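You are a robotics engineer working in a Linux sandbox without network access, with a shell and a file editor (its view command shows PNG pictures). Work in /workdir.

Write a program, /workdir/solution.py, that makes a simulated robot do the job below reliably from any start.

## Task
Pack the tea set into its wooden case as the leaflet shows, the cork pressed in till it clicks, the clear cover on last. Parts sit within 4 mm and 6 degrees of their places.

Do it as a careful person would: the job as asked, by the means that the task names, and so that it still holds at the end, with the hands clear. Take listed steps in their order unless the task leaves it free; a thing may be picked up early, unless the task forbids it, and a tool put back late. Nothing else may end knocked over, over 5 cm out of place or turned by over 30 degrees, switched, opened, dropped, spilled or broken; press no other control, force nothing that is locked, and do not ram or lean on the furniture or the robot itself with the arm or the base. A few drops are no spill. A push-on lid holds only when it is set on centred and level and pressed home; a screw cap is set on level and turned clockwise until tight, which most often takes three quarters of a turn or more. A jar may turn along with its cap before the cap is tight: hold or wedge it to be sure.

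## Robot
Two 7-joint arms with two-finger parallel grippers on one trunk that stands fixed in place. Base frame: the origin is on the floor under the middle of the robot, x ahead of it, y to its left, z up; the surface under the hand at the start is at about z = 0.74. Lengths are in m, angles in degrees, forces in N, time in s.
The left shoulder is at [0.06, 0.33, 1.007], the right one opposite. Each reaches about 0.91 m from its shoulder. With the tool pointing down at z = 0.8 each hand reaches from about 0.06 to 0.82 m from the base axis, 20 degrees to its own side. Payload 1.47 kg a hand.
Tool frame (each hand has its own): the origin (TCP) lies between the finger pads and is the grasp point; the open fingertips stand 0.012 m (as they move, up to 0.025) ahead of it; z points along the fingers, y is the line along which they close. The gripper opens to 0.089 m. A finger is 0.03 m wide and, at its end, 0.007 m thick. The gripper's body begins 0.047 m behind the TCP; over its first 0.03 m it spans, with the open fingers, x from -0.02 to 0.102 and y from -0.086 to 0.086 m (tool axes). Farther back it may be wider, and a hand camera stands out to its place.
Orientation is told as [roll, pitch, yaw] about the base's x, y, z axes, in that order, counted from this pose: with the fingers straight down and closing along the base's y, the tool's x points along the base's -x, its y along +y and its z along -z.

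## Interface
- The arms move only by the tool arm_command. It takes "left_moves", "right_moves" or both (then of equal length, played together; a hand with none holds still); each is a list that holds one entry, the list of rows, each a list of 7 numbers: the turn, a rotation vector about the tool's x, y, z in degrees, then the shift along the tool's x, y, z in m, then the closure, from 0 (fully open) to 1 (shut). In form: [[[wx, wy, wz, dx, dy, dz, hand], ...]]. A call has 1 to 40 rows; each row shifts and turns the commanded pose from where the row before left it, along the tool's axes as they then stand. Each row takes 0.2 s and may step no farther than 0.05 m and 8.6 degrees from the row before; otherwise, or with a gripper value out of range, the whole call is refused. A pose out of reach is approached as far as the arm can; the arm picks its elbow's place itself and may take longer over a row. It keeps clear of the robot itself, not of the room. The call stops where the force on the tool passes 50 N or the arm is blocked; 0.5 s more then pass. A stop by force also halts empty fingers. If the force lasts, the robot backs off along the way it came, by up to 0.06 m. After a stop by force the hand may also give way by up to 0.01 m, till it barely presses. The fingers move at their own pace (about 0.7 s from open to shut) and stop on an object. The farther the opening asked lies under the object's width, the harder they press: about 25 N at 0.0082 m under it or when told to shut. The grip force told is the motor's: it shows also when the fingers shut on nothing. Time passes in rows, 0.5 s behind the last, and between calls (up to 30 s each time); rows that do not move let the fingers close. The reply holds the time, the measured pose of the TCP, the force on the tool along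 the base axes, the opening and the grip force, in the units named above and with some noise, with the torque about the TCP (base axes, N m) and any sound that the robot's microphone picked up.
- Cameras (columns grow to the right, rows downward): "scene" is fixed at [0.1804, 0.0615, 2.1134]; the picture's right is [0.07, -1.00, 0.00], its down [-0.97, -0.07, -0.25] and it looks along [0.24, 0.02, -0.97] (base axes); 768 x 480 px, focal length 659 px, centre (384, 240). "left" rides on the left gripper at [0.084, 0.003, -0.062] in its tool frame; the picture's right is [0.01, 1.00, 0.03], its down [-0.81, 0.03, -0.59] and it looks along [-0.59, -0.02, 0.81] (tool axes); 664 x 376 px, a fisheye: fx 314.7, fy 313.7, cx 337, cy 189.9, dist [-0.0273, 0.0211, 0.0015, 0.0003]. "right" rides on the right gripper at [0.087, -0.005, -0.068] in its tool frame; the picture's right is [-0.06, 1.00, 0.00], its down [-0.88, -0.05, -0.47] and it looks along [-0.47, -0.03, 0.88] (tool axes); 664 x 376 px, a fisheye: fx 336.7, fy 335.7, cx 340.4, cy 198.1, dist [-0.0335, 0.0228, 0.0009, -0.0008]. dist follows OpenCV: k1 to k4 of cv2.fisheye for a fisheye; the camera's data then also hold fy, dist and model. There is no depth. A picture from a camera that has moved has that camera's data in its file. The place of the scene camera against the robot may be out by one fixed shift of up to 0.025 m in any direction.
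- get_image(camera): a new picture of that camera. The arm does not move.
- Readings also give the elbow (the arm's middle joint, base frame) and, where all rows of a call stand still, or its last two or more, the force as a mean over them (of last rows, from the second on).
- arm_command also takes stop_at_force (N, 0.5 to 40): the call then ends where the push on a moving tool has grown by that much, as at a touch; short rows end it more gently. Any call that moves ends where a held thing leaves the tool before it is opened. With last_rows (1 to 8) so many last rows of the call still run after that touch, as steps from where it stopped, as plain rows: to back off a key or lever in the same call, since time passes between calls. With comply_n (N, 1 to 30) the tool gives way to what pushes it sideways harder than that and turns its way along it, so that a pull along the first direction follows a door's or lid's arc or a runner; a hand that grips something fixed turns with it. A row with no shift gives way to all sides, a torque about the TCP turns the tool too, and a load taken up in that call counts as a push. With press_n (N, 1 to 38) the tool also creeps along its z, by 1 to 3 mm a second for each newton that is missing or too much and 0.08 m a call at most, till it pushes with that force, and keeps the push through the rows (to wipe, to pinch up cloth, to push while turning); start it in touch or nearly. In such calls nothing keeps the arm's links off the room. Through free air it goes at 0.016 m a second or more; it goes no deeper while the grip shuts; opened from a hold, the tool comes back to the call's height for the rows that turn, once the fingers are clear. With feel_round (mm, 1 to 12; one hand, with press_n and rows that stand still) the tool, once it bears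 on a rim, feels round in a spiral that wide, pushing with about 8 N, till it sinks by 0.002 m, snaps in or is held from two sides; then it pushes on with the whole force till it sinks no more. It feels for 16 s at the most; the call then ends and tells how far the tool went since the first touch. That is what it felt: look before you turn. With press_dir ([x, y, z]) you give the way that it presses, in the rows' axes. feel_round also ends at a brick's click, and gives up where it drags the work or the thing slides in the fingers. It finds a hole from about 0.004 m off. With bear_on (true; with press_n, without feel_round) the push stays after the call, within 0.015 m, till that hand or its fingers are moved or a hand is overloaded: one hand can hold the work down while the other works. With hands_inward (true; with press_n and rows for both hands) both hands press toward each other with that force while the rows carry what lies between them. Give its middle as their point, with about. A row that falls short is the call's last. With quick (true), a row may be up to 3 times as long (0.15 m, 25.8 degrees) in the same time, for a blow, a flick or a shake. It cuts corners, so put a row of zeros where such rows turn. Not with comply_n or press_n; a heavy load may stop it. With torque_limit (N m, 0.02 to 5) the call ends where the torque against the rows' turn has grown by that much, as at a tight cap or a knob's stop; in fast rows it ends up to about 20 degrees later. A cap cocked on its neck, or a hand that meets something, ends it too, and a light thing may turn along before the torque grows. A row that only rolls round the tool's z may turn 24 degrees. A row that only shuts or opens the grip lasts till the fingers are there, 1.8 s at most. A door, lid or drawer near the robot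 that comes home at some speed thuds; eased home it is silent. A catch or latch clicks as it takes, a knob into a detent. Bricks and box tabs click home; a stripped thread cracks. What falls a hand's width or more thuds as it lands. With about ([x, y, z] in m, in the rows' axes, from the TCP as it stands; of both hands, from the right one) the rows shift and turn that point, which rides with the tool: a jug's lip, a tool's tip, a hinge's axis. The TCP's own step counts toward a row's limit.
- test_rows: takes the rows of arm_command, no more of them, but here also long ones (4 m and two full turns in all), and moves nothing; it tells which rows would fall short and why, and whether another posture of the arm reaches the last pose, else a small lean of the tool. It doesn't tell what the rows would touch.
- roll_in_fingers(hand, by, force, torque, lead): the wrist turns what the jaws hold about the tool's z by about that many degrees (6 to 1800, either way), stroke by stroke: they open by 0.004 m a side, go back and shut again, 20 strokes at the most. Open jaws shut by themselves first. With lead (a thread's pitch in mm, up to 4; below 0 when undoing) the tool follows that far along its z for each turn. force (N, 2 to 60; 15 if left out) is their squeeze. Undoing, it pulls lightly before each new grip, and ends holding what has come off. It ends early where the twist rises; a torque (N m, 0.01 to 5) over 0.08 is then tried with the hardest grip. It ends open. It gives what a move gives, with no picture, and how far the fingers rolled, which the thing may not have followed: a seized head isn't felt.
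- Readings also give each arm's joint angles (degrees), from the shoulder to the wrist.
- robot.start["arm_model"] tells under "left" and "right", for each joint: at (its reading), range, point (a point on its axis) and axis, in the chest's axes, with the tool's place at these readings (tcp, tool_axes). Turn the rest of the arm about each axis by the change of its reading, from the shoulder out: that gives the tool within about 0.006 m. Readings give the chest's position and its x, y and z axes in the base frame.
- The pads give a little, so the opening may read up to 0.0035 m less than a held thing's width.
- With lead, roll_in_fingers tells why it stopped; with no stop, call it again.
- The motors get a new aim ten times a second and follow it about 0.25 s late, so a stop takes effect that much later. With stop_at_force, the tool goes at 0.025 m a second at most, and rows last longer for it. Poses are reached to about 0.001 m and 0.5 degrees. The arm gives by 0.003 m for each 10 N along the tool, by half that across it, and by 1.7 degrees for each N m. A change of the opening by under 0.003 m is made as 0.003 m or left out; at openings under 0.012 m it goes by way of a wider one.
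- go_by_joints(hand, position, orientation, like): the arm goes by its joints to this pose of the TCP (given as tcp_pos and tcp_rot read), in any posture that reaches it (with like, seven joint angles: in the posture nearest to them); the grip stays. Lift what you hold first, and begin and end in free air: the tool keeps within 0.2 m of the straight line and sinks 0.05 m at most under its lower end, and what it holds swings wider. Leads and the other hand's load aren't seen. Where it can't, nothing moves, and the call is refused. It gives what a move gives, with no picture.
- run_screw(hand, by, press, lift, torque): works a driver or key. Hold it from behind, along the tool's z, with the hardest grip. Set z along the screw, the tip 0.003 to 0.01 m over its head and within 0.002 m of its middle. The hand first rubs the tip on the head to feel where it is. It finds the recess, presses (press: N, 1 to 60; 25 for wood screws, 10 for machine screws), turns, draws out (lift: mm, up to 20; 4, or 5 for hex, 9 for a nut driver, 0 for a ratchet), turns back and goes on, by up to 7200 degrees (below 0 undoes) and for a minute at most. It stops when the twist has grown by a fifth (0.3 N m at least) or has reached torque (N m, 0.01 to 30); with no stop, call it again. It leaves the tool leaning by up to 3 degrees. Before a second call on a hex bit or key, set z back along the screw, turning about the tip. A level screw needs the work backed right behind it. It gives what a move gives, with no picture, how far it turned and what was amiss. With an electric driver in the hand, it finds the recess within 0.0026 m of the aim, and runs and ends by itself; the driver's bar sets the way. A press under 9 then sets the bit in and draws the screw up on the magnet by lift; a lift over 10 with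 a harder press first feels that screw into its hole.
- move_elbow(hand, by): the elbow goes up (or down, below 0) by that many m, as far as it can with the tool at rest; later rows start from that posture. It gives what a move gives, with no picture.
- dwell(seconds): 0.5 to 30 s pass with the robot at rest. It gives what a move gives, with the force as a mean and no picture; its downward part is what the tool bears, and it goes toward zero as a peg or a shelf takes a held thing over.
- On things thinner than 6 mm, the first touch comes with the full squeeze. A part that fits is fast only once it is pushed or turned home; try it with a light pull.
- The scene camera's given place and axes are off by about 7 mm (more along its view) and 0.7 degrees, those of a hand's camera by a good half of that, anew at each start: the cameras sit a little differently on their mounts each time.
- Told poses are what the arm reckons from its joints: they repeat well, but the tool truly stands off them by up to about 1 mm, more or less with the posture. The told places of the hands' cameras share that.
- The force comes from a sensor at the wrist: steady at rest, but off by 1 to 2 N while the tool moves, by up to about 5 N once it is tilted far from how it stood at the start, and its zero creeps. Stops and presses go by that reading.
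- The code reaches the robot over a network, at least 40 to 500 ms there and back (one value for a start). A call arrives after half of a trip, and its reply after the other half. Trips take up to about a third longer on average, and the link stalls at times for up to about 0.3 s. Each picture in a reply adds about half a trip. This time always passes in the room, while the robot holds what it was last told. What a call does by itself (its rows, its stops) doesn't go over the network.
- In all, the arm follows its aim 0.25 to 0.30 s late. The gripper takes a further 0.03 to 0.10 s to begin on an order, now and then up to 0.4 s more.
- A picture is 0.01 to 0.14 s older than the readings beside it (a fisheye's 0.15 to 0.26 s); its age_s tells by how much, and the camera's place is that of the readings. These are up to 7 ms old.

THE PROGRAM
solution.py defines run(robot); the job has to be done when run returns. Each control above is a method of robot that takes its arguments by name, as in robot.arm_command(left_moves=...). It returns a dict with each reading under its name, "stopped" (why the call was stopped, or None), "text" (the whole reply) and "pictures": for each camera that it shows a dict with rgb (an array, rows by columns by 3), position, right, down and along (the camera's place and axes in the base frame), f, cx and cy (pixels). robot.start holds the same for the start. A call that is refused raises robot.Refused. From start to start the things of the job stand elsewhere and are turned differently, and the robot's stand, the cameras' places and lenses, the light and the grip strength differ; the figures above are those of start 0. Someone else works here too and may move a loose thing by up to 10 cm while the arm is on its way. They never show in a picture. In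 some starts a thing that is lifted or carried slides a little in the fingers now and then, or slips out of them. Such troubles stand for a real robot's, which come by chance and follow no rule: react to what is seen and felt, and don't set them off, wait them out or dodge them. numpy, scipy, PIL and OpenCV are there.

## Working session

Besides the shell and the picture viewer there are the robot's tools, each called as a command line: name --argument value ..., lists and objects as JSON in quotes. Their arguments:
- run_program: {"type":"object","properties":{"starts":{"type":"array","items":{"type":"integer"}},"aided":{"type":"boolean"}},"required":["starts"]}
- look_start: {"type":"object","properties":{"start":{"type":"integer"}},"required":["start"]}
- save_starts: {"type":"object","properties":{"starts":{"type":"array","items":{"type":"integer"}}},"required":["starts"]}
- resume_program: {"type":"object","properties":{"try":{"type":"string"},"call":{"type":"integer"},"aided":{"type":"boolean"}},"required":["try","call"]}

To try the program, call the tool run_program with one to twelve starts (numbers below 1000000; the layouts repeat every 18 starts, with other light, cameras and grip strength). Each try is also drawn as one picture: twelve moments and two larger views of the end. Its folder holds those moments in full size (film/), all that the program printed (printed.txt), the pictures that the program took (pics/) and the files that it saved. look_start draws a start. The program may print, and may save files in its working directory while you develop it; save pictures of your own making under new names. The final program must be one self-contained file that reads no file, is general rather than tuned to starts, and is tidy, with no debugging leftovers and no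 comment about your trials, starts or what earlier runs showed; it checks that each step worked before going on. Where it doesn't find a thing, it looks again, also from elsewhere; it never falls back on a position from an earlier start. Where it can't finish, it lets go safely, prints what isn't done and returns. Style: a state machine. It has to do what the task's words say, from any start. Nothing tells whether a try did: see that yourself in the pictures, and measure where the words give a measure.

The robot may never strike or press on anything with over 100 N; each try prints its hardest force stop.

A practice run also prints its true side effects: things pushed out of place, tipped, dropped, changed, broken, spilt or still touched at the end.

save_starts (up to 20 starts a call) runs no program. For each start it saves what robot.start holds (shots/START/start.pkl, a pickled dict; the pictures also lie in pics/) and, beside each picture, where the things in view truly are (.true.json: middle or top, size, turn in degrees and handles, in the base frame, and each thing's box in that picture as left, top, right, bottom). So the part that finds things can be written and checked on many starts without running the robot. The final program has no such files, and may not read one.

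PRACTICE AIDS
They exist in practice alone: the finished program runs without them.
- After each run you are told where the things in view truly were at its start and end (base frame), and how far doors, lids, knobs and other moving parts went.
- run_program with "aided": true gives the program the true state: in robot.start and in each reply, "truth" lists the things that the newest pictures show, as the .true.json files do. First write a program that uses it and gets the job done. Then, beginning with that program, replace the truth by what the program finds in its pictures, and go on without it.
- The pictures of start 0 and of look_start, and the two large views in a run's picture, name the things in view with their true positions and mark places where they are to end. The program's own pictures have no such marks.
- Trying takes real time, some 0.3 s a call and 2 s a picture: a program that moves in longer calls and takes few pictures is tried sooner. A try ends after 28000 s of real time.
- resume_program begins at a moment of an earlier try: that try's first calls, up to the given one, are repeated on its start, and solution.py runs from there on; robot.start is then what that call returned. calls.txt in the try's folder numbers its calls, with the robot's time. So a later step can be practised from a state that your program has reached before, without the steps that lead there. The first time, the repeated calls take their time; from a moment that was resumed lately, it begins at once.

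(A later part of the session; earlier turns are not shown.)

```bash
cd /workdir; cat src/c_view.py src/d_hand.py
```

```text
# ---------------------------------------------------------------- pictures

# Mean and spread of log(red / green) and log(green / blue), with the grey fingers as white.
PALETTE = {
    "table": ((-0.15, -0.08), (0.045, 0.05)),
    "grey": ((-0.01, 0.01), (0.045, 0.05)),
    "blue": ((-0.38, -0.52), (0.16, 0.16)),
    "green": ((-0.17, 0.85), (0.09, 0.24)),
    "tan": ((0.14, 0.34), (0.055, 0.14)),
    "brown": ((0.37, 0.35), (0.095, 0.18)),
    "red": ((0.9, 0.05), (0.2, 0.15)),
}
WIDEST_RAY = np.radians(57)


def sample(image, pixels):
    """The image at subpixel places, given as an array (..., 2)."""
    flat = pixels.reshape(-1, pixels.shape[-2], 2).astype(np.float32)
    values = cv2.remap(image, flat, None, cv2.INTER_LINEAR, borderMode=cv2.BORDER_REPLICATE)
    return values.reshape(pixels.shape[:-1] + image.shape[2:])


class View:
    """A picture of a hand camera, with the tool's pose and the opening at that moment."""

    def __init__(self, hand, picture, opening):
        self.hand, self.opening = hand, opening
        self.rgb = np.asarray(picture["rgb"])
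        self.tool = camera_pose(picture) @ inverse(hand.told_mount)
        self.focal = np.array([picture["f"], picture["fy"]])
        self.centre = np.array([picture["cx"], picture["cy"]]) - 0.5
        self.distortion = np.r_[np.asarray(picture["dist"])[::-1], 1.0]

    @property
    def camera(self):
        return self.tool @ self.hand.mount

    def pixels(self, points):
        """Where points in the camera's frame show in the picture."""
        aside = np.hypot(points[..., 0], points[..., 1]) + 1e-12
        angle = np.arctan2(aside, points[..., 2])
        bent = angle * np.polyval(self.distortion, angle ** 2)
        return points[..., :2] * (bent / aside)[..., None] * self.focal + self.centre

    def project(self, points):
        return self.pixels(transform(inverse(self.camera), points))

    def rays(self, pixels):
        """The directions in the base frame that the pixels look along."""
        flat = (pixels - self.centre) / self.focal
        angle = bent = length(flat)
        for _ in range(6):
            angle = bent / np.polyval(self.distortion, angle ** 2)
        return np.c_[unit(flat) * np.sin(angle)[:, None], np.cos(angle)] @ self.camera[:3, :3].T

    @cached_property
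    def framed(self):
        """1 where the lens gives a usable picture."""
        rows, columns = np.indices(self.rgb.shape[:2])
        mask = length((np.dstack([columns, rows]) - self.centre) / self.focal) < WIDEST_RAY
        return np.pad(mask[3:-3, 3:-3], 3).astype(np.uint8)

    @cached_property
    def open(self):
        """1 where the picture shows the room and not the fingers."""
        fingers = np.zeros_like(self.framed)
        for solid in both_fingers(FINGER + [KNUCKLE], self.opening):
            corners = self.pixels(transform(inverse(self.hand.mount), solid))
            cv2.fillConvexPoly(fingers, cv2.convexHull(corners.round().astype(np.int32)), 1)
        return self.framed & (1 - cv2.dilate(fingers, np.ones((9, 9), np.uint8)))

    def chroma(self):
        logs = np.log(cv2.GaussianBlur(self.rgb.astype(np.float32), (0, 0), 1.0) * self.hand.white + 6)
        return logs[..., :2] - logs[..., 1:]

    @cached_property
    def colours(self):
        """For each colour, how likely each pixel is to have it (0 to 255)."""
        chroma = self.chroma()
        odds = {}
        for name, (mean, spread) in self.hand.palette.items():
            distance = (((chroma - np.float32(mean)) / np.float32(spread)) ** 2).sum(axis=2)
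            odds[name] = (1 + distance / 8) ** -5
        total = sum(odds.values()) + 0.004
        odds["wood"] = odds["tan"] + odds["brown"]
        odds["bark"] = odds["wood"] + odds["grey"]
        return {name: (255 * value / total).astype(np.uint8) for name, value in odds.items()}

    def colour_at(self, name, pixels):
        return sample(self.colours[name], pixels) / np.float32(255)


def camera_pose(picture):
    matrix = pose(picture["position"])
    axes = np.c_[picture["right"], picture["down"], picture["along"]]
    matrix[:3, :3] = Rotation.from_matrix(axes).as_matrix()
    return matrix


# ---------------------------------------------------------------- fitting outlines

def silhouette(solids, eye, spacing):
    """Points on the common silhouette of convex solids as seen from eye, with outward normals."""
    cones, pieces = [], []
    for solid in solids:
        rays = unit(solid - eye)
        middle = unit(rays.mean(axis=0))
        flat = rays @ np.linalg.svd(middle[None])[2][1:].T / np.maximum(rays @ middle, 0.02)[:, None]
        first = cv2.convexHull(np.float32(1000 * flat), returnPoints=False)[:, 0]
        second = np.roll(first, -1)
        normals = unit(np.cross(rays[first], rays[second]))
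        normals *= -np.sign(normals @ middle)[:, None]
        along = np.r_[0, np.cumsum(length(rays[first] - rays[second]))]
        marks = np.arange(spacing / 2, along[-1], spacing)
        edge = np.searchsorted(along, marks) - 1
        share = ((marks - along[edge]) / np.diff(along)[edge])[:, None]
        cones.append(normals)
        pieces.append((solid[first[edge]] * (1 - share) + solid[second[edge]] * share, normals[edge]))
    kept = []
    for own, (points, normals) in zip(cones, pieces):
        outside = np.ones(len(points), bool)
        for cone, beyond in product(cones, (0.002, 0.009)):
            if cone is not own:
                outside &= ((unit(points - eye) + beyond * normals) @ cone.T).max(axis=1) > 0
        kept.append(np.c_[points, normals][outside])
    return np.hsplit(np.concatenate(kept), 2)


def hidden(eye, points, solids, margin=1.2 * MM):
    """Which of the points lie behind or within the solids (given by their faces)."""
    blocked = np.zeros(len(points), bool)
    for planes in solids:
        slope = (points - eye) @ planes[:, :3].T + 1e-12
        crossing = (margin - planes[:, :3] @ eye - planes[:, 3]) / slope
        enter = np.where(slope < 0, crossing, 0).max(axis=1)
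        blocked |= enter < np.minimum(np.where(slope > 0, crossing, 1).min(axis=1), 1)
    return blocked


@dataclass(eq=False)
class Sighting:
    """An outline expected in a view; place(x) takes the outline's points to the camera's frame."""
    view: View
    outline: Outline
    place: callable
    blockers: list = ()

    def expected(self, x):
        """The outline's visible points, with their pixels and outward directions in the picture."""
        view, matrix = self.view, self.place(x)
        eye = inverse(matrix)[:3, 3]
        points, normals = silhouette(self.outline.solids, eye, 0.011)
        seen = transform(matrix, points)
        pixels = view.pixels(seen)
        keep = self.outline.where(*points.T) if self.outline.where else np.ones(len(points), bool)
        if len(points):
            keep &= sample(view.framed if self.outline.colour == "dark" else view.open, pixels) > 0
        if len(points) and np.ptp(self.outline.solids[0][:, 2]) == 0:
            keep &= (eye[2] > points[:, 2]) == (points[:, 2] > 0)
        if not self.outline.colour:
            keep &= (unit(points * (1, 1, 0)) * unit(eye - points)).sum(axis=1) > 0.05
        keep &= ~hidden(view.camera[:3, 3], transform(view.camera, seen), self.blockers)
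        normals = unit(normals @ matrix[:3, :3].T)
        along = unit(view.pixels(seen + 1e-4 * np.cross(normals, unit(seen))) - pixels)
        return points[keep], pixels[keep], np.c_[-along[:, 1], along[:, 0]][keep]

    def edges(self, x, reach):
        """For each visible point, the best edge within reach (pixels) across the outline."""
        points, pixels, outward = self.expected(x)
        if not len(points):
            return points, pixels, outward, np.zeros(0)
        offsets = np.arange(-reach - 3, reach + 3.1, 0.5)
        line = pixels[:, None] + outward[:, None] * offsets[:, None]
        along = (outward[:, ::-1] * (1, -1))[:, None]
        image = self.view.rgb.astype(np.float32)
        profile = np.mean([sample(image, line + aside * along) for aside in (-1.3, 0, 1.3)], axis=0)
        slope = 2 * gaussian_filter1d(profile, 1.6, axis=1, order=1, mode="nearest")
        brighter = slope.mean(axis=2)
        strength = np.hypot(brighter, 1.5 * length(slope - brighter[..., None]))
        if self.outline.colour in ("", "dark"):
            fitting = 1.0 * (brighter > 0)
        else:
            colour = self.view.colour_at(self.outline.colour, line)
            fitting = np.roll(colour, 4, axis=1) * (1 - 0.6 * np.roll(colour, -5, axis=1))
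        peak = (strength >= np.roll(strength, 1, axis=1)) & (strength >= np.roll(strength, -1, axis=1))
        merit = peak * (np.abs(offsets) <= reach) * fitting * strength ** 2 / (strength ** 2 + 16)
        best = np.clip((merit * np.exp(-0.5 * (offsets / reach) ** 2)).argmax(axis=1), 1, len(offsets) - 2)
        index = np.arange(len(points))
        before, at, after = (strength[index, best + k] for k in (-1, 0, 1))
        offset = offsets[best] + 0.25 * np.clip((before - after) / (before - 2 * at + after - 1e-9), -1, 1)
        return points, pixels + outward * offset[:, None], outward, np.clip(4 * merit[index, best] - 0.2, 0, 1)


@dataclass
class Fit:
    x: np.ndarray
    support: float      # the share of the visible outline that lies on an edge
    count: int          # the number of outline points on an edge


def fit(sightings, spread, reaches=(8, 4, 2), start=None):
    """Robust least squares for the parameters x, which are near zero within spread."""
    spread = np.asarray(spread, float)
    x = np.zeros(len(spread)) if start is None else np.array(start, float)
    for reach in reaches:
        edges = [sighting.edges(x, reach) for sighting in sightings]
        trust = np.concatenate([edge[3] for edge in edges])

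        def misses(at):
            return np.concatenate([((s.view.pixels(transform(s.place(at), points)) - found) * outward).sum(axis=1)
                                   for s, (points, found, outward, _) in zip(sightings, edges)])

        miss = misses(x)
        slopes = np.stack([(misses(x + 0.01 * step) - miss) / 0.01 for step in np.diag(spread)], axis=1)
        change = np.zeros(len(x))
        for softness in np.geomspace(reach, max(reach / 5, 0.5), 8):
            weights = trust / (1 + ((miss + slopes @ change) / softness) ** 2)
            change = -np.linalg.solve(slopes.T * weights @ slopes + np.eye(len(x)),
                                      slopes.T @ (weights * miss) + x / spread)
        x = x + change * spread
    on_edge = (np.abs(misses(x)) < 1.2) & (trust > 0.2)
    return Fit(x, on_edge.sum() / max(len(on_edge), 1), int(on_edge.sum()))


# ---------------------------------------------------------------- the arms

class Trouble(Exception):
    """A step did not work."""


class Hand:
    """One arm with its gripper and its camera."""

    ROW_SHIFT, ROW_TURN = 0.04, 8.0

    def __init__(self, robot, side):
        self.robot, self.side = robot, side
        start = robot.start
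        model = start["arm_model"][side]
        joints = np.array(model["point"])
        tool_z = np.array(model["tool_axes"])[2]
        self.shoulder = joints[0] + start["chest position"]
        self.stretch = length(joints[3] - joints[0]) + length(joints[4] - joints[3])
        self.wrist_back = (model["tcp"] - joints[4]) @ tool_z
        self.wrist_aside = length(np.cross(model["tcp"] - joints[4], tool_z))
        self.swing_sense, self.roll_sense = np.sign(model["axis"][0][2]), -np.sign(model["axis"][6] @ tool_z)
        self.closure = 0.0
        self.held = None        # the pose, in the tool frame, of the part that it holds
        self.clicked = False    # whether something was heard to snap in
        self.read(start)
        self.aim = self.tool
        self.told_mount = self.mount = inverse(self.tool) @ camera_pose(start["pictures"][side])
        self.white = np.ones(3, np.float32)
        self.palette = dict(PALETTE)

    def read(self, reply):
        roll, pitch, yaw = reply[f"{self.side}_tcp_rot"]
        self.tool = pose(reply[f"{self.side}_tcp_pos"], yaw, pitch, roll) @ FINGERS_DOWN
        self.opening = reply[f"{self.side}_grip_width"]
        self.force = np.array(reply[f"{self.side}_force"])
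        self.joints = reply[f"{self.side}_joint angles"]
        self.twist, self.roll = abs(self.joints[2]), self.roll_sense * self.joints[6]

    def look(self):
        return View(self, self.robot.get_image(camera=self.side)["pictures"][self.side], self.opening)

    def bearing(self, position):
        """The direction (degrees) and level distance of a position from the shoulder."""
        x, y = position[:2] - self.shoulder[:2]
        return np.degrees(np.arctan2(y, x)), np.hypot(x, y)

    def arm(self, tool):
        """The way from the shoulder to the wrist at a pose."""
        return tool[:3, 3] - self.wrist_back * tool[:3, 2] - self.shoulder

    def roll_for(self, tool):
        """About the last joint's angle at a pose; it is 180 with the camera facing the elbow."""
        arm = self.arm(tool)
        bend = unit(np.cross(arm, np.cross(arm, UP))) * np.sqrt(max(self.stretch ** 2 - arm @ arm, 0))
        x, y, _ = (arm + bend) @ tool[:3, :3]
        return np.degrees(np.arctan2(y, x))

    def slack(self, tool):
        """How far the arm is from being stretched, and from being folded, at a pose."""
        arm = self.arm(tool)
        along = arm @ tool[:3, 2]
        span = np.hypot(length(arm - along * tool[:3, 2]) - self.wrist_aside, along)
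        return self.stretch - 0.005 - span, span - 0.155

    def eased(self, tool):
        """The pose, leaning about the fingertips as little as it takes to be in reach, and that lean."""
        stretched, folded = self.slack(tool)
        if min(stretched, folded) >= 0:
            return tool, 0.0
        axis = tool[:3, :3].T @ unit(np.cross(tool[:3, 3] - self.shoulder, UP)) * (1 if stretched < 0 else -1)
        tips = pose((0, 0, 0.02))
        for lean in np.arange(0.5, 40, 0.5):
            leaning = tool @ tips @ motion(np.r_[0, 0, 0, lean * axis]) @ inverse(tips)
            if min(self.slack(leaning)) >= 0:
                return leaning, lean
        return tool, np.inf

    def play(self, poses, **options):
        """Moves through the poses, one a row. Returns why it stopped early, or None."""
        for first in range(0, len(poses), 40):
            rows = []
            for goal in poses[first:first + 40]:
                step = step_between(self.aim, goal)
                rows.append([float(value) for value in (*step[3:], *step[:3], self.closure)])
                self.aim = goal
            reply = self.robot.arm_command(**{f"{self.side}_moves": [rows]}, **options)
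            self.read(reply)
            self.clicked |= any(sound in reply["text"] for sound in ("snap", "click"))
            lag = step_between(self.aim, self.tool)
            astray = reply["stopped"] or length(lag[:3]) > 2 * MM or length(lag[3:]) > 1
            self.aim = self.tool if astray else self.aim @ motion((0.5 if options else 0.2) * lag)
            if self.held is not None and ("left the tool" in reply["text"] or self.opening < 2 * MM):
                self.held = None
                raise Trouble("the part slipped out of the fingers")
            if reply["stopped"]:
                return reply["stopped"]
        return None

    def between(self, start, goal, shift=ROW_SHIFT):
        """Poses on the straight way from start to goal, a row apart."""
        step = step_between(start, goal)
        count = int(np.ceil(max(length(step[:3]) / shift, length(step[3:]) / self.ROW_TURN, 1e-6)))
        return [start @ motion(step * k / count) for k in range(1, count + 1)]

    def through(self, stations, shift=ROW_SHIFT):
        return [tool for start, goal in zip([self.aim] + stations, stations) for tool in self.between(start, goal, shift)]

    def go(self, *stations, shift=ROW_SHIFT):
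        """Moves through free air on straight lines and comes to rest."""
        for way in (stations, stations[-1:]):
            stopped = self.play(self.through([*way, way[-1]], shift))
            miss = step_between(way[-1], self.tool)
            if stopped:
                raise Trouble(f"the {self.side} arm met something on its way")
            if length(miss[:3]) < 3 * MM and length(miss[3:]) < 2:
                return
        raise Trouble(f"the {self.side} arm does not reach")

    def feel(self, goal, force, shift):
        """Moves toward goal until it is there or touches something. Tells whether it touched."""
        return self.play(self.through([goal], shift), stop_at_force=force) is not None

    def push(self, most):
        """Bears down on what the fingers touch until it clicks, and comes back the same way.

        Under load the arm bends outward; each step makes up for that, so that nothing is shoved aside.
        """
        rest, way = self.force, np.zeros(3)
        down = -UP - 0.35 * unit((self.tool[:3, 3] - self.shoulder) * (1, 1, 0))
        while not self.clicked and self.force[2] - rest[2] < most and length(way) < 0.06:
            step = (3 * down + 0.4 * (self.force - rest) * (1, 1, 0)) * MM
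            if self.play([shifted(self.aim, step)]):
                return
            way += step
            note("push", np.round(way / MM, 1), np.round(self.tool[:3, 3] / MM, 1), self.force, self.clicked)
        self.play(self.through([shifted(self.aim, -way)], 3 * MM))

    def arc(self, goal, z):
        """Poses at height z that swing round the shoulder, the way that the last joint allows."""
        def spread_out(tool, roll):
            upright = tool @ FINGERS_DOWN
            direction, distance = self.bearing(tool[:3, 3])
            yaw = yaw_of(upright)
            lean = step_between(pose(tool[:3, 3], yaw), upright)[3:]
            expected = direction + roll - 180
            return np.r_[direction, distance, expected + wrapped(yaw - expected), lean]

        start, end = spread_out(self.aim, self.roll), spread_out(goal, self.roll_for(goal))
        change = np.abs(end - start)
        way = np.hypot(np.radians(change[0]) * max(start[1], end[1]), change[1])
        count = int(max(way / self.ROW_SHIFT, length(change[2:]) / self.ROW_TURN) * 1.05) + 2
        poses = []
        for direction, distance, yaw, *lean in np.linspace(start, end, count):
            position = transform(pose((*self.shoulder[:2], z), direction), (distance, 0, 0))
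            poses.append(self.eased(pose(position, yaw) @ motion((0, 0, 0, *lean)) @ FINGERS_DOWN)[0])
        return poses

    def travel(self, goal, z):
        """Goes to height z, swings over to the goal and goes to its height."""
        self.go(*self.arc(goal, z), self.eased(goal)[0])

    def set_opening(self, opening, wait=True):
        self.closure = float(np.clip(1 - opening / FULL_OPENING, 0, 1))
        if wait:
            self.play([self.aim] * 2)

    def let_go(self, opening, distance):
        """Opens the fingers and draws them back."""
        self.held = None
        self.set_opening(opening)
        self.go(self.eased(backed(self.aim, distance))[0], shift=0.015)

    def facing(self, position, pitch=0.0):
        """A pose with the camera on the robot's side, turned as little as the last joint allows."""
        yaw = min(0.0, self.bearing(np.asarray(position))[0] - 20)
        return pose(position, yaw, pitch) @ FINGERS_DOWN

    def park(self):
        """Moves out of the way and untwists the upper arm, which winds up over many moves."""
        goal = self.facing(self.shoulder + (0.24, 0.14 * np.sign(self.shoulder[1]), 0.03))
        if length(goal[:3, 3] - self.tool[:3, 3]) > 0.02:
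            self.travel(goal, goal[2, 3])
        if self.twist > 25:
            like = np.array([self.swing_sense * self.bearing(goal[:3, 3])[0], -40, 0, 140, 0, 80,
                             self.roll_sense * self.roll_for(goal)])
            with suppress(self.robot.Refused):
                self.read(self.robot.go_by_joints(hand=self.side, position=goal[:3, 3].tolist(), like=like.tolist(),
                                                  orientation=[0, 0, float(yaw_of(goal @ FINGERS_DOWN))]))
                self.aim = self.tool
```

```bash
cd /workdir; cat src/e_calib.py src/f_find.py
```

```text
# ---------------------------------------------------------------- calibration

MOUNT_SPREAD = (5 * MM, 5 * MM, 7 * MM, 0.35, 0.35, 0.35)


def blended(views):
    """One view for each opening: the mean of its pictures, in which only the fingers stay sharp."""
    groups = {}
    for view in views:
        groups.setdefault(round(view.opening, 2), []).append(view)
    blends = []
    for group in groups.values():
        blend = copy(group[0])
        blend.rgb = np.mean([view.rgb for view in group], axis=0, dtype=np.float32)
        blend.opening = np.mean([view.opening for view in group])
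        blends.append(blend)
    return blends


def finger_outline(opening):
    return Outline("dark", both_fingers(FINGER, opening), lambda x, y, z: z > fingertip(opening) - 0.028)


def finger_sightings(blends, mount):
    """The fingers in the blended views, where mount(x) is the camera's pose on the tool."""
    return [Sighting(view, finger_outline(view.opening), lambda x: inverse(mount(x))) for view in blends]


def calibrate_on_fingers(hand, blends):
    """Finds where the camera sits from where the fingers show, and takes their grey as white."""
    sightings = finger_sightings(blends, lambda x: hand.told_mount @ motion(x))
    shifts = block(*(np.arange(-size, size + 1, 1.5) * MM for size in (12, 12, 18)))
    contrast = np.zeros(len(shifts))
    for sighting in sightings:
        view = sighting.view
        points, _, outward = sighting.expected(np.zeros(6))
        pixels = view.pixels(transform(inverse(hand.told_mount), points) - shifts[:, None])
        light = cv2.GaussianBlur(np.log(view.rgb.max(axis=2) + 10), (0, 0), 1.5)
        contrast += np.clip(sample(light, pixels + 3 * outward) - sample(light, pixels - 3 * outward), -0.5, 0.5).sum(axis=1)
    found = fit(sightings, MOUNT_SPREAD, (6, 3, 2), np.r_[shifts[contrast.argmax()], 0, 0, 0])
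    if found.support < 0.6:
        raise Trouble(f"the {hand.side} camera does not show the fingers clearly")
    hand.mount = hand.told_mount @ motion(found.x)
    flanks = [np.concatenate(both_fingers([block((15.7,), (3.5, 4.5, 5.5), range(-24, -5))], view.opening))
              for view in blends]
    grey = np.median(np.concatenate([sample(view.rgb, view.pixels(transform(inverse(hand.mount), points)))
                                     for view, points in zip(blends, flanks)]), axis=0)
    hand.white = np.float32(grey.mean() / grey)


def calibrate_on_case(case, views, blends):
    """Fits the case's pose, the set's scale and both cameras' mounts to all views together."""
    hands = list(blends)

    def mount(hand):
        first = 5 + 6 * hands.index(hand)
        return lambda x: hand.told_mount @ motion(x[first:first + 6])

    def in_camera(view):
        return lambda x: inverse(view.tool @ mount(view.hand)(x)) @ scaled(case.pose @ pose(x[:3], x[3]), case.mm * (1 + x[4]))

    sightings = [Sighting(view, CASE.outlines[0], in_camera(view)) for view in views]
    for hand in hands:
        sightings += finger_sightings(blends[hand], mount(hand)) * 3
    start = np.r_[np.zeros(5), np.concatenate([step_between(hand.told_mount, hand.mount) for hand in hands])]
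    found = fit(sightings, (0.02, 0.02, 0.02, 5, 0.1) + MOUNT_SPREAD * len(hands), (16, 10, 6, 3, 2), start)
    for hand in hands:
        hand.mount = mount(hand)(found.x)
    case.pose, case.mm = case.pose @ pose(found.x[:3], found.x[3]), case.mm * (1 + found.x[4])
    return found


def learn_colour(name, points, views):
    """Takes the shade of a colour from how the points show in the views."""
    seen = [sample(view.chroma(), pixels)[sample(view.open, pixels) > 0]
            for view in views for pixels in [view.project(points)]]
    for view in views:
        view.hand.palette[name] = (np.median(np.concatenate(seen), axis=0), PALETTE[name][1])
        vars(view).pop("colours", None)


# ---------------------------------------------------------------- finding the things

GOOD_FIT, FAIR_FIT = 0.55, 0.35     # the share of its outline that a standing and a fallen thing have to show


def edge_field(image):
    """Edges as complex numbers: the square of their strength, at twice their angle."""
    image = cv2.GaussianBlur(image, (0, 0), 0.7)
    down, right = np.gradient(np.atleast_3d(image), axis=(0, 1))
    return ((down + 1j * right) ** 2).sum(axis=2)


def correlated(image, kernel):
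    return sum(cv2.filter2D(np.float32(part(image)), -1, np.float32(part(kernel)), borderType=cv2.BORDER_CONSTANT)
               for part in (np.real, np.imag) if part(kernel).any()) / np.abs(kernel).sum()


class Chart:
    """Top-down maps of a patch of the table, merged from several views."""

    def __init__(self, views, centre, halves, step):
        self.views, self.step = views, step
        axes = [np.arange(middle - half, middle + half, step) for middle, half in zip(centre, halves)]
        self.places = np.float32(np.dstack(np.meshgrid(*axes, [0], indexing="ij")))

    def merged(self, z, values):
        """The mean over the views of values(view, pixels) at height z; steep views count most."""
        points, total, weight = self.places + UP * z, np.zeros(self.places.shape[:2]), 0
        for view in self.views:
            pixels = view.project(points)
            share = sample(view.open, pixels) * unit(view.camera[:3, 3] - points)[..., 2] ** 4
            total, weight = total + share * values(view, pixels), weight + share
        return total / (weight + 1e-12)

    def colour(self, z, name):
        return self.merged(z, lambda view, pixels: view.colour_at(name, pixels))

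    def own_colour(self, z, name, solids):
        """The colour at height z. A view tells nothing where it is blocked or looks on to one of the solids."""
        points, values = self.places + UP * z, []
        for view in self.views:
            eye, pixels = view.camera[:3, 3], view.project(points)
            value = np.where(sample(view.open, pixels), view.colour_at(name, pixels), 0.3)
            strong = value > 0.3
            value[strong] = np.where(hidden(eye, eye + unit(points[strong] - eye), solids, 3 * MM), 0.3, value[strong])
            values.append(value)
        return np.mean(values, axis=0)

    def edges(self, z):
        def clear_edges(view, pixels):
            edges = edge_field(np.float32(sample(view.rgb, pixels)))
            return edges / (np.abs(edges) + 20)
        return self.merged(z, clear_edges)

    def footprint(self, corners, yaw=0.0, grown=0.0):
        """A small map that is 1 under the corners' hull."""
        cells = transform(pose(yaw=yaw), corners)[:, :2] / self.step
        half = int(np.abs(cells).max() + 0.025 / self.step)
        planes = ConvexHull(cells).equations
        outside = (np.moveaxis(np.mgrid[-half:half + 1, -half:half + 1], 0, 2) @ planes[:, :2].T + planes[:, 2]).max(axis=2)
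        return np.float32(np.clip(0.5 + grown / self.step - outside, 0, 1))

    def share(self, colour, corners, yaw=0.0):
        """At each place, how much of the footprint has the colour."""
        return correlated(colour, self.footprint(corners, yaw))

    def contrast(self, colour, corners, yaw=0.0, band=12 * MM):
        """At each place, how much more colour lies within the footprint than around it."""
        around = self.footprint(corners, yaw, band) - self.footprint(corners, yaw, 2 * MM)
        return self.share(colour, corners, yaw) - correlated(colour, around)

    def rim(self, edges, corners, yaw=0.0):
        """At each place, how well the edges follow the footprint's outline."""
        return correlated(edges, edge_field(self.footprint(corners, yaw)))

    def peaks(self, scores, yaws, z, apart=(0.03, 0.03)):
        """The poses and scores of the peaks in the score maps (one for each yaw), best first."""
        best, turn = np.max(scores, axis=0), np.argmax(scores, axis=0)
        while best.max() > 0.15:
            cell = np.unravel_index(best.argmax(), best.shape)
            place = pose(self.places[cell] + UP * z, yaws[turn[cell]])
            yield place, best[cell]
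            best = best * (np.abs(transform(inverse(place), self.places)[..., :2]) > apart).any(axis=2)


def sightings_of(thing, views, others, frame):
    """The thing's outlines in the views, where x moves it in the axes of frame."""
    local = scaled(inverse(frame) @ thing.pose, thing.mm)
    blockers = [solid for other in others if other is not thing and length(other.position - thing.position) < 0.25
                for solid in other.screens()]
    return [Sighting(view, outline, lambda x, to_camera=inverse(view.camera) @ frame: to_camera @ motion(x) @ local, blockers)
            for view in views for outline in thing.kind.outlines]


def measure(thing, views, others, spread, frame=None):
    """The pose that best fits the thing's outlines in the views, and the fit.

    spread tells how far it may be shifted (mm) and turned (degrees) in the axes of frame.
    """
    frame = thing.pose if frame is None else frame
    spread = np.array(spread) * (MM, MM, MM, 1, 1, thing.kind.period > 15) + 1e-5
    sightings = sightings_of(thing, views, others, frame)
    found = fit(sightings, spread, (4, 2, 2))
    for start in [np.zeros(6)] + [side * step for step in np.diag(spread) for side in (1, -1)
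                                  if step[:3].sum() > 1.6 * MM or step[3:].sum() > 2.5]:
        if found.support < 0.9 and len(views) < 3:
            found = max(found, fit(sightings, spread, (8, 4, 2, 2), start),
                        key=lambda entry: entry.support - 0.02 * length(entry.x / spread))
    return frame @ motion(found.x) @ inverse(frame) @ thing.pose, found


def measure_at_rest(thing, views, others):
    """Measures a thing that is not held. One that stands upright keeps its height."""
    if not thing.upright:
        return measure(thing.all_round(), views, others, (2, 2, 2, 2, 2, 2))
    place, found = measure(thing, views, others, (3, 3, 0.3, 0, 0, 8 if thing.kind is FROG else 2))
    return standing(place, thing.position[2]), found


def facing_pose(thing, views, others):
    """The thing's pose, turned the way in which it best fits the views."""
    fits = [measure(replace(thing, pose=thing.pose @ pose(yaw=turn)), views, others, (1, 1, 0.3, 0, 0, 15))
            for turn in range(0, 360, 40)]
    return standing(max(fits, key=lambda entry: entry[1].support)[0], thing.position[2])


def arm_offset(side, view, held):
    """The shift that makes the other hand's view agree with the fingers of the hand that holds a part."""
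    fingers = Sighting(side, finger_outline(view.opening), lambda x: inverse(side.camera) @ shifted(view.tool, -x),
                       held.solids())
    found = fit([fingers], [1.5 * MM] * 3, (6, 3, 2))
    arm_offset.f = found
    return found.x * (found.support > 0.6)


def standing(place, z):
    """The upright pose at height z that is nearest to a fitted one."""
    return pose((*place[:2, 3], z), yaw_of(place))


def nearest_views(views, position, count=4):
    showing = [view for view in views if sample(view.open, view.project(position[None]))[0]]
    return sorted(showing, key=lambda view: length(view.camera[:3, 3] - position))[:count]


def find_case(views, z):
    chart = Chart(views, (0.5, 0.1), (0.45, 0.75), 6 * MM)
    wood, yaws = chart.colour(z + 0.02, "wood"), np.arange(-180, 0, 3)
    found = []
    for mm in np.arange(0.88, 1.13, 0.04) * MM:
        scores = [chart.contrast(wood, slab(120, 85, 0, 0) * mm, yaw) for yaw in yaws]
        found += [(score, Thing(CASE, place, mm)) for place, score in islice(chart.peaks(scores, yaws, z), 1)]
    score, case = max(found, key=lambda entry: entry[0], default=(0, None))
    if score < 0.4:
        raise Trouble("the case is not to be seen")
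    return case


def find_leaflet(views, case):
    """The leaflet, which stands beyond the case and faces the robot."""
    z, middle = case.position[2], case.position + (0.2, 0, 0)
    chart = Chart(views, middle, (0.4, 0.45), 6 * MM)
    table, yaws = chart.colour(z, "table"), np.arange(-126, -53, 3)
    beyond = (np.abs(chart.places[..., :2] - middle[:2]) < (0.12, 0.2)).all(axis=2)
    scores = [beyond * chart.contrast(-table, block((-0.21, 0.21), (0, 0.1), (0,)), yaw, 20 * MM) for yaw in yaws]
    return [Thing(LEAFLET, place, MM) for place, _ in islice(chart.peaks(scores, yaws, z), 1)]


def divider_spots(chart, corners, z):
    """Looks closely at the places with tan lines for the top edge of a standing divider."""
    top = z + corners[:, 2].max()
    tan, yaws = chart.colour(top, "tan"), np.arange(0, 180, 5)
    lines = chart.peaks([chart.contrast(tan, corners * (1, 2, 0), yaw) for yaw in yaws], yaws, z, (0.12, 0.09))
    for place, _ in islice(lines, 5):
        patch = Chart(nearest_views(chart.views, place[:3, 3], 8), place[:3, 3], (0.19, 0.19), 1.25 * MM)
        tan, edges, turns = patch.colour(top, "tan"), patch.edges(top), yaw_of(place) + np.arange(-20, 20, 0.8)
        scores = [patch.rim(edges, corners, yaw) * patch.share(tan, corners, yaw) ** 2 for yaw in turns]
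        yield from islice(patch.peaks(scores, turns, z, corners.max(axis=0)[:2] + 2 * MM), 5)


def spots(chart, kind, case):
    """Poses on the table where the chart shows something like a part of this kind."""
    z, mm, yaws = case.position[2], case.mm, [0]
    if kind is COVER:
        handle, frame, yaws = chart.colour(z + 106 * mm, "wood"), chart.edges(z + 90 * mm), np.arange(0, 180, 2)
        scores = [chart.contrast(handle, slab(35, 7, 0, 0) * mm, yaw) / 3
                  + chart.rim(frame, slab(109, 75.5, 0, 0) * mm, yaw) for yaw in yaws]
    elif kind in DIVIDERS:
        return sorted(divider_spots(chart, kind.corners * mm, z + GROOVE * mm), key=lambda spot: -spot[1])
    elif kind is FROG:
        scores = [chart.contrast(chart.colour(z + 44 * mm, "green"), lathe((13 * mm, 0)))]
    else:
        level, disc = z + (11 if kind is LID else kind.height - 1) * mm, lathe((kind.radius * mm, 0))
        scores = [chart.rim(chart.edges(level), disc) * np.sqrt(np.abs(chart.share(chart.colour(level, kind.colour), disc)))]
    return chart.peaks(scores, yaws, z, kind.halves * mm + 2 * MM)


def find_parts(kinds, chart, case, known):
    """Things of the wanted kinds in the chart, apart from the known ones; the best fits win."""
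    def crowded(thing, others):
        return any(other.kind.outlines and overlap(thing, other) for other in others)

    candidates = []
    for kind in set(kinds):
        for place, score in islice(spots(chart, kind, case), {COVER: 2, SHORT: 14}.get(kind, 7)):
            thing = Thing(kind, place, case.mm)
            views = nearest_views(chart.views, thing.position)
            if views and not crowded(thing, known):
                if kind is FROG:
                    thing.pose = facing_pose(thing, views, known)
                thing.pose, found = measure(thing, views, known, (4, 4, 0, 0, 0, 2))
                thing.dbg = (score, found.support)
                if found.support > 0.45:
                    candidates.append((found.support + min(score, 0.6) / 2, thing))
    wanted, parts = list(kinds), []
    for _, thing in sorted(candidates, key=lambda entry: (entry[1].kind is SHORT, -entry[0])):
        if thing.kind in wanted and not crowded(thing, parts):
            wanted.remove(thing.kind)
            parts.append(thing)
    find_parts.c = candidates
    return parts


def main_colour(kind):
    return {CORK: "tan", FROG: "green"}.get(kind, kind.outlines and kind.colour)


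def likely_poses(kind, chart, case, known, count=1200):
    """Poses, turned any way, in which a part fills the space that has its colour; best first."""
    outline, random = kind.outlines[-1 if kind in (FROG, COVER) else 0], np.random.default_rng(0)
    colour = main_colour(kind)
    levels = case.position[2] + 0.09 * (kind is COVER) + np.arange(0, 0.115, chart.step)
    places = chart.places[:, :, None] + UP * levels[:, None]
    alike = [solid for thing in known if thing.kind is LEAFLET or main_colour(thing.kind) == colour != "wood" for solid in thing.solids()]
    volume = np.dstack([chart.own_colour(z, colour, alike) ** 2 for z in levels])

    corners = np.concatenate(outline.solids)
    corners = corners[corners[:, 2] > 12] if kind in (MUG, CADDY, CUP) else corners
    centre = (corners.max(axis=0) + corners.min(axis=0)) / 2
    cloud = random.uniform(-1, 1, (4000, 3)) * (corners.max(axis=0) - centre + 9)
    planes = faces(np.r_[corners, corners - UP * 9 * (kind is INFUSER)] - centre)
    depth = (cloud @ planes[:, :3].T + planes[:, 3]).max(axis=1)
    probes = np.r_[cloud[depth < 0][:80], cloud[(depth > 3) & (depth < 9)][:80]] * case.mm

    def score(positions, turns):
        cells = (probes @ turns.as_matrix().transpose(0, 2, 1) + positions[:, None] - places[0, 0, 0]) / chart.step
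        values = map_coordinates(volume, cells.transpose(2, 0, 1), order=1)
        return values[:, :80].mean(axis=1) - 0.6 * values[:, 80:].mean(axis=1)

    broad = grey_opening(volume, (int(0.07 / chart.step),) * 2 + (1,)) * (colour == "grey")
    weights = (volume - broad).ravel().astype(float) ** 3 + 1e-9
    positions = random.choice(places.reshape(-1, 3), count, p=weights / weights.sum())
    tumbled = (random.uniform(size=(count, 1)) < 0.75) & (kind is not COVER)
    turns = Rotation.from_quat(random.normal(size=(count, 4)) * np.where(tumbled, 1, (0.1, 0.1, 1, 1)))
    scores = score(positions, turns)
    for size in np.geomspace(12 * MM, 1.5 * MM, 90):
        sizes = size * random.uniform(size=(2, count, 1))
        moved = positions + sizes[0] * random.normal(size=(count, 3))
        turned = turns * Rotation.from_rotvec(sizes[1] * random.normal(size=(count, 3)) / (0.025, *[length(probes).max()] * 2))
        trial = score(moved, turned)
        better = (trial > scores) & ((kind is not COVER) | (turned.as_matrix()[:, 2, 2] > 0.8))
        positions[better], turns[better], scores[better] = moved[better], turned[better], trial[better]
    return [motion(np.r_[positions[k], turns[k].as_rotvec(degrees=True)]) @ pose(-centre * case.mm) for k in np.argsort(-scores)]


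def find_fallen(kind, chart, case, known, guesses):
    """The pose in which a part best fits the views, wherever and however it lies, or None."""
    solids = [solid for thing in known if thing.kind is not REST for solid in thing.solids()] + [table_solid(case)]
    middle = pose(UP * kind.height * (0.9 if kind is COVER else 0.5) * case.mm)
    marks = np.r_[block((0,), (0,), (0, kind.height / 2, kind.height)), block((0,), (kind.halves[1],), (0,))[:kind is FROG]]
    body = kind.corners if kind is COVER else np.r_[kind.skin, marks]

    def sunk(thing):
        return max(0, -clearance(thing.points(body), solids) / MM - 2.5)

    def settled(thing, reaches):
        found = fit(sightings_of(thing.all_round(), chart.views, known, thing.pose @ middle), [0.01] * 3 + [20] * 3, reaches)
        thing = replace(thing, pose=thing.pose @ middle @ motion(found.x) @ inverse(middle))
        return found.support * found.count / (found.count + 40) - 0.03 * sunk(thing), thing

    def alike(thing, other):
        return (other.kind is kind and length(thing.points(marks) - other.points(marks)).max() < 8 * MM
                and (kind.period != 180 or abs(thing.pose[:, 0] @ other.pose[:, 0]) > 0.99))

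    def distinct(things, count):
        kept = []
        for thing in things:
            if len(kept) < count and sunk(thing) < 6 + kind.radius / 6 and not any(alike(thing, other) for other in kept + known):
                kept.append(thing)
        return kept

    things = [Thing(kind, place, case.mm) for place in guesses + likely_poses(kind, chart, case, known)]
    turns = {COVER: [pose(roll=roll) for roll in range(-16, 17, 8)], FROG: [pose(yaw=yaw) for yaw in range(0, 360, 72)]}
    flips = [middle @ turn @ inverse(middle) for turn in turns.get(kind, [pose(), pose(roll=180)])]
    for count, reaches in ((40, (12, 7, 3)), (8, (7, 4, 2, 2))):
        fits = [settled(replace(thing, pose=thing.pose @ flip), reaches) for thing in distinct(things, count) for flip in flips]
        fits.sort(key=lambda entry: -entry[0])
        things = [thing for _, thing in fits]
    find_fallen.fits = fits
    return next((levelled(thing.pose, case) for merit, thing in fits if merit > FAIR_FIT and distinct([thing], 1)), None)


def levelled(place, case):
    """A pose that is nearly upright is made so, on the table or the case's floor if it is about there."""
    levels = case.position[2] + np.array([0, FLOOR]) * case.mm
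    z = next((level for level in levels if abs(level - place[2, 3]) < 1.5 * MM), place[2, 3])
    return standing(place, z) if tilt_of(place) < 3 else place


def table_solid(case):
    return np.array([[0, 0, 1, -case.position[2]]])


def overlap(thing, other):
    """Whether the middle of either thing lies within the footprint of the other."""
    return any(np.all(np.abs(transform(inverse(b.pose), a.position)[:2]) < b.kind.halves * b.mm + 2 * MM)
               for a, b in ((thing, other), (other, thing)))
```

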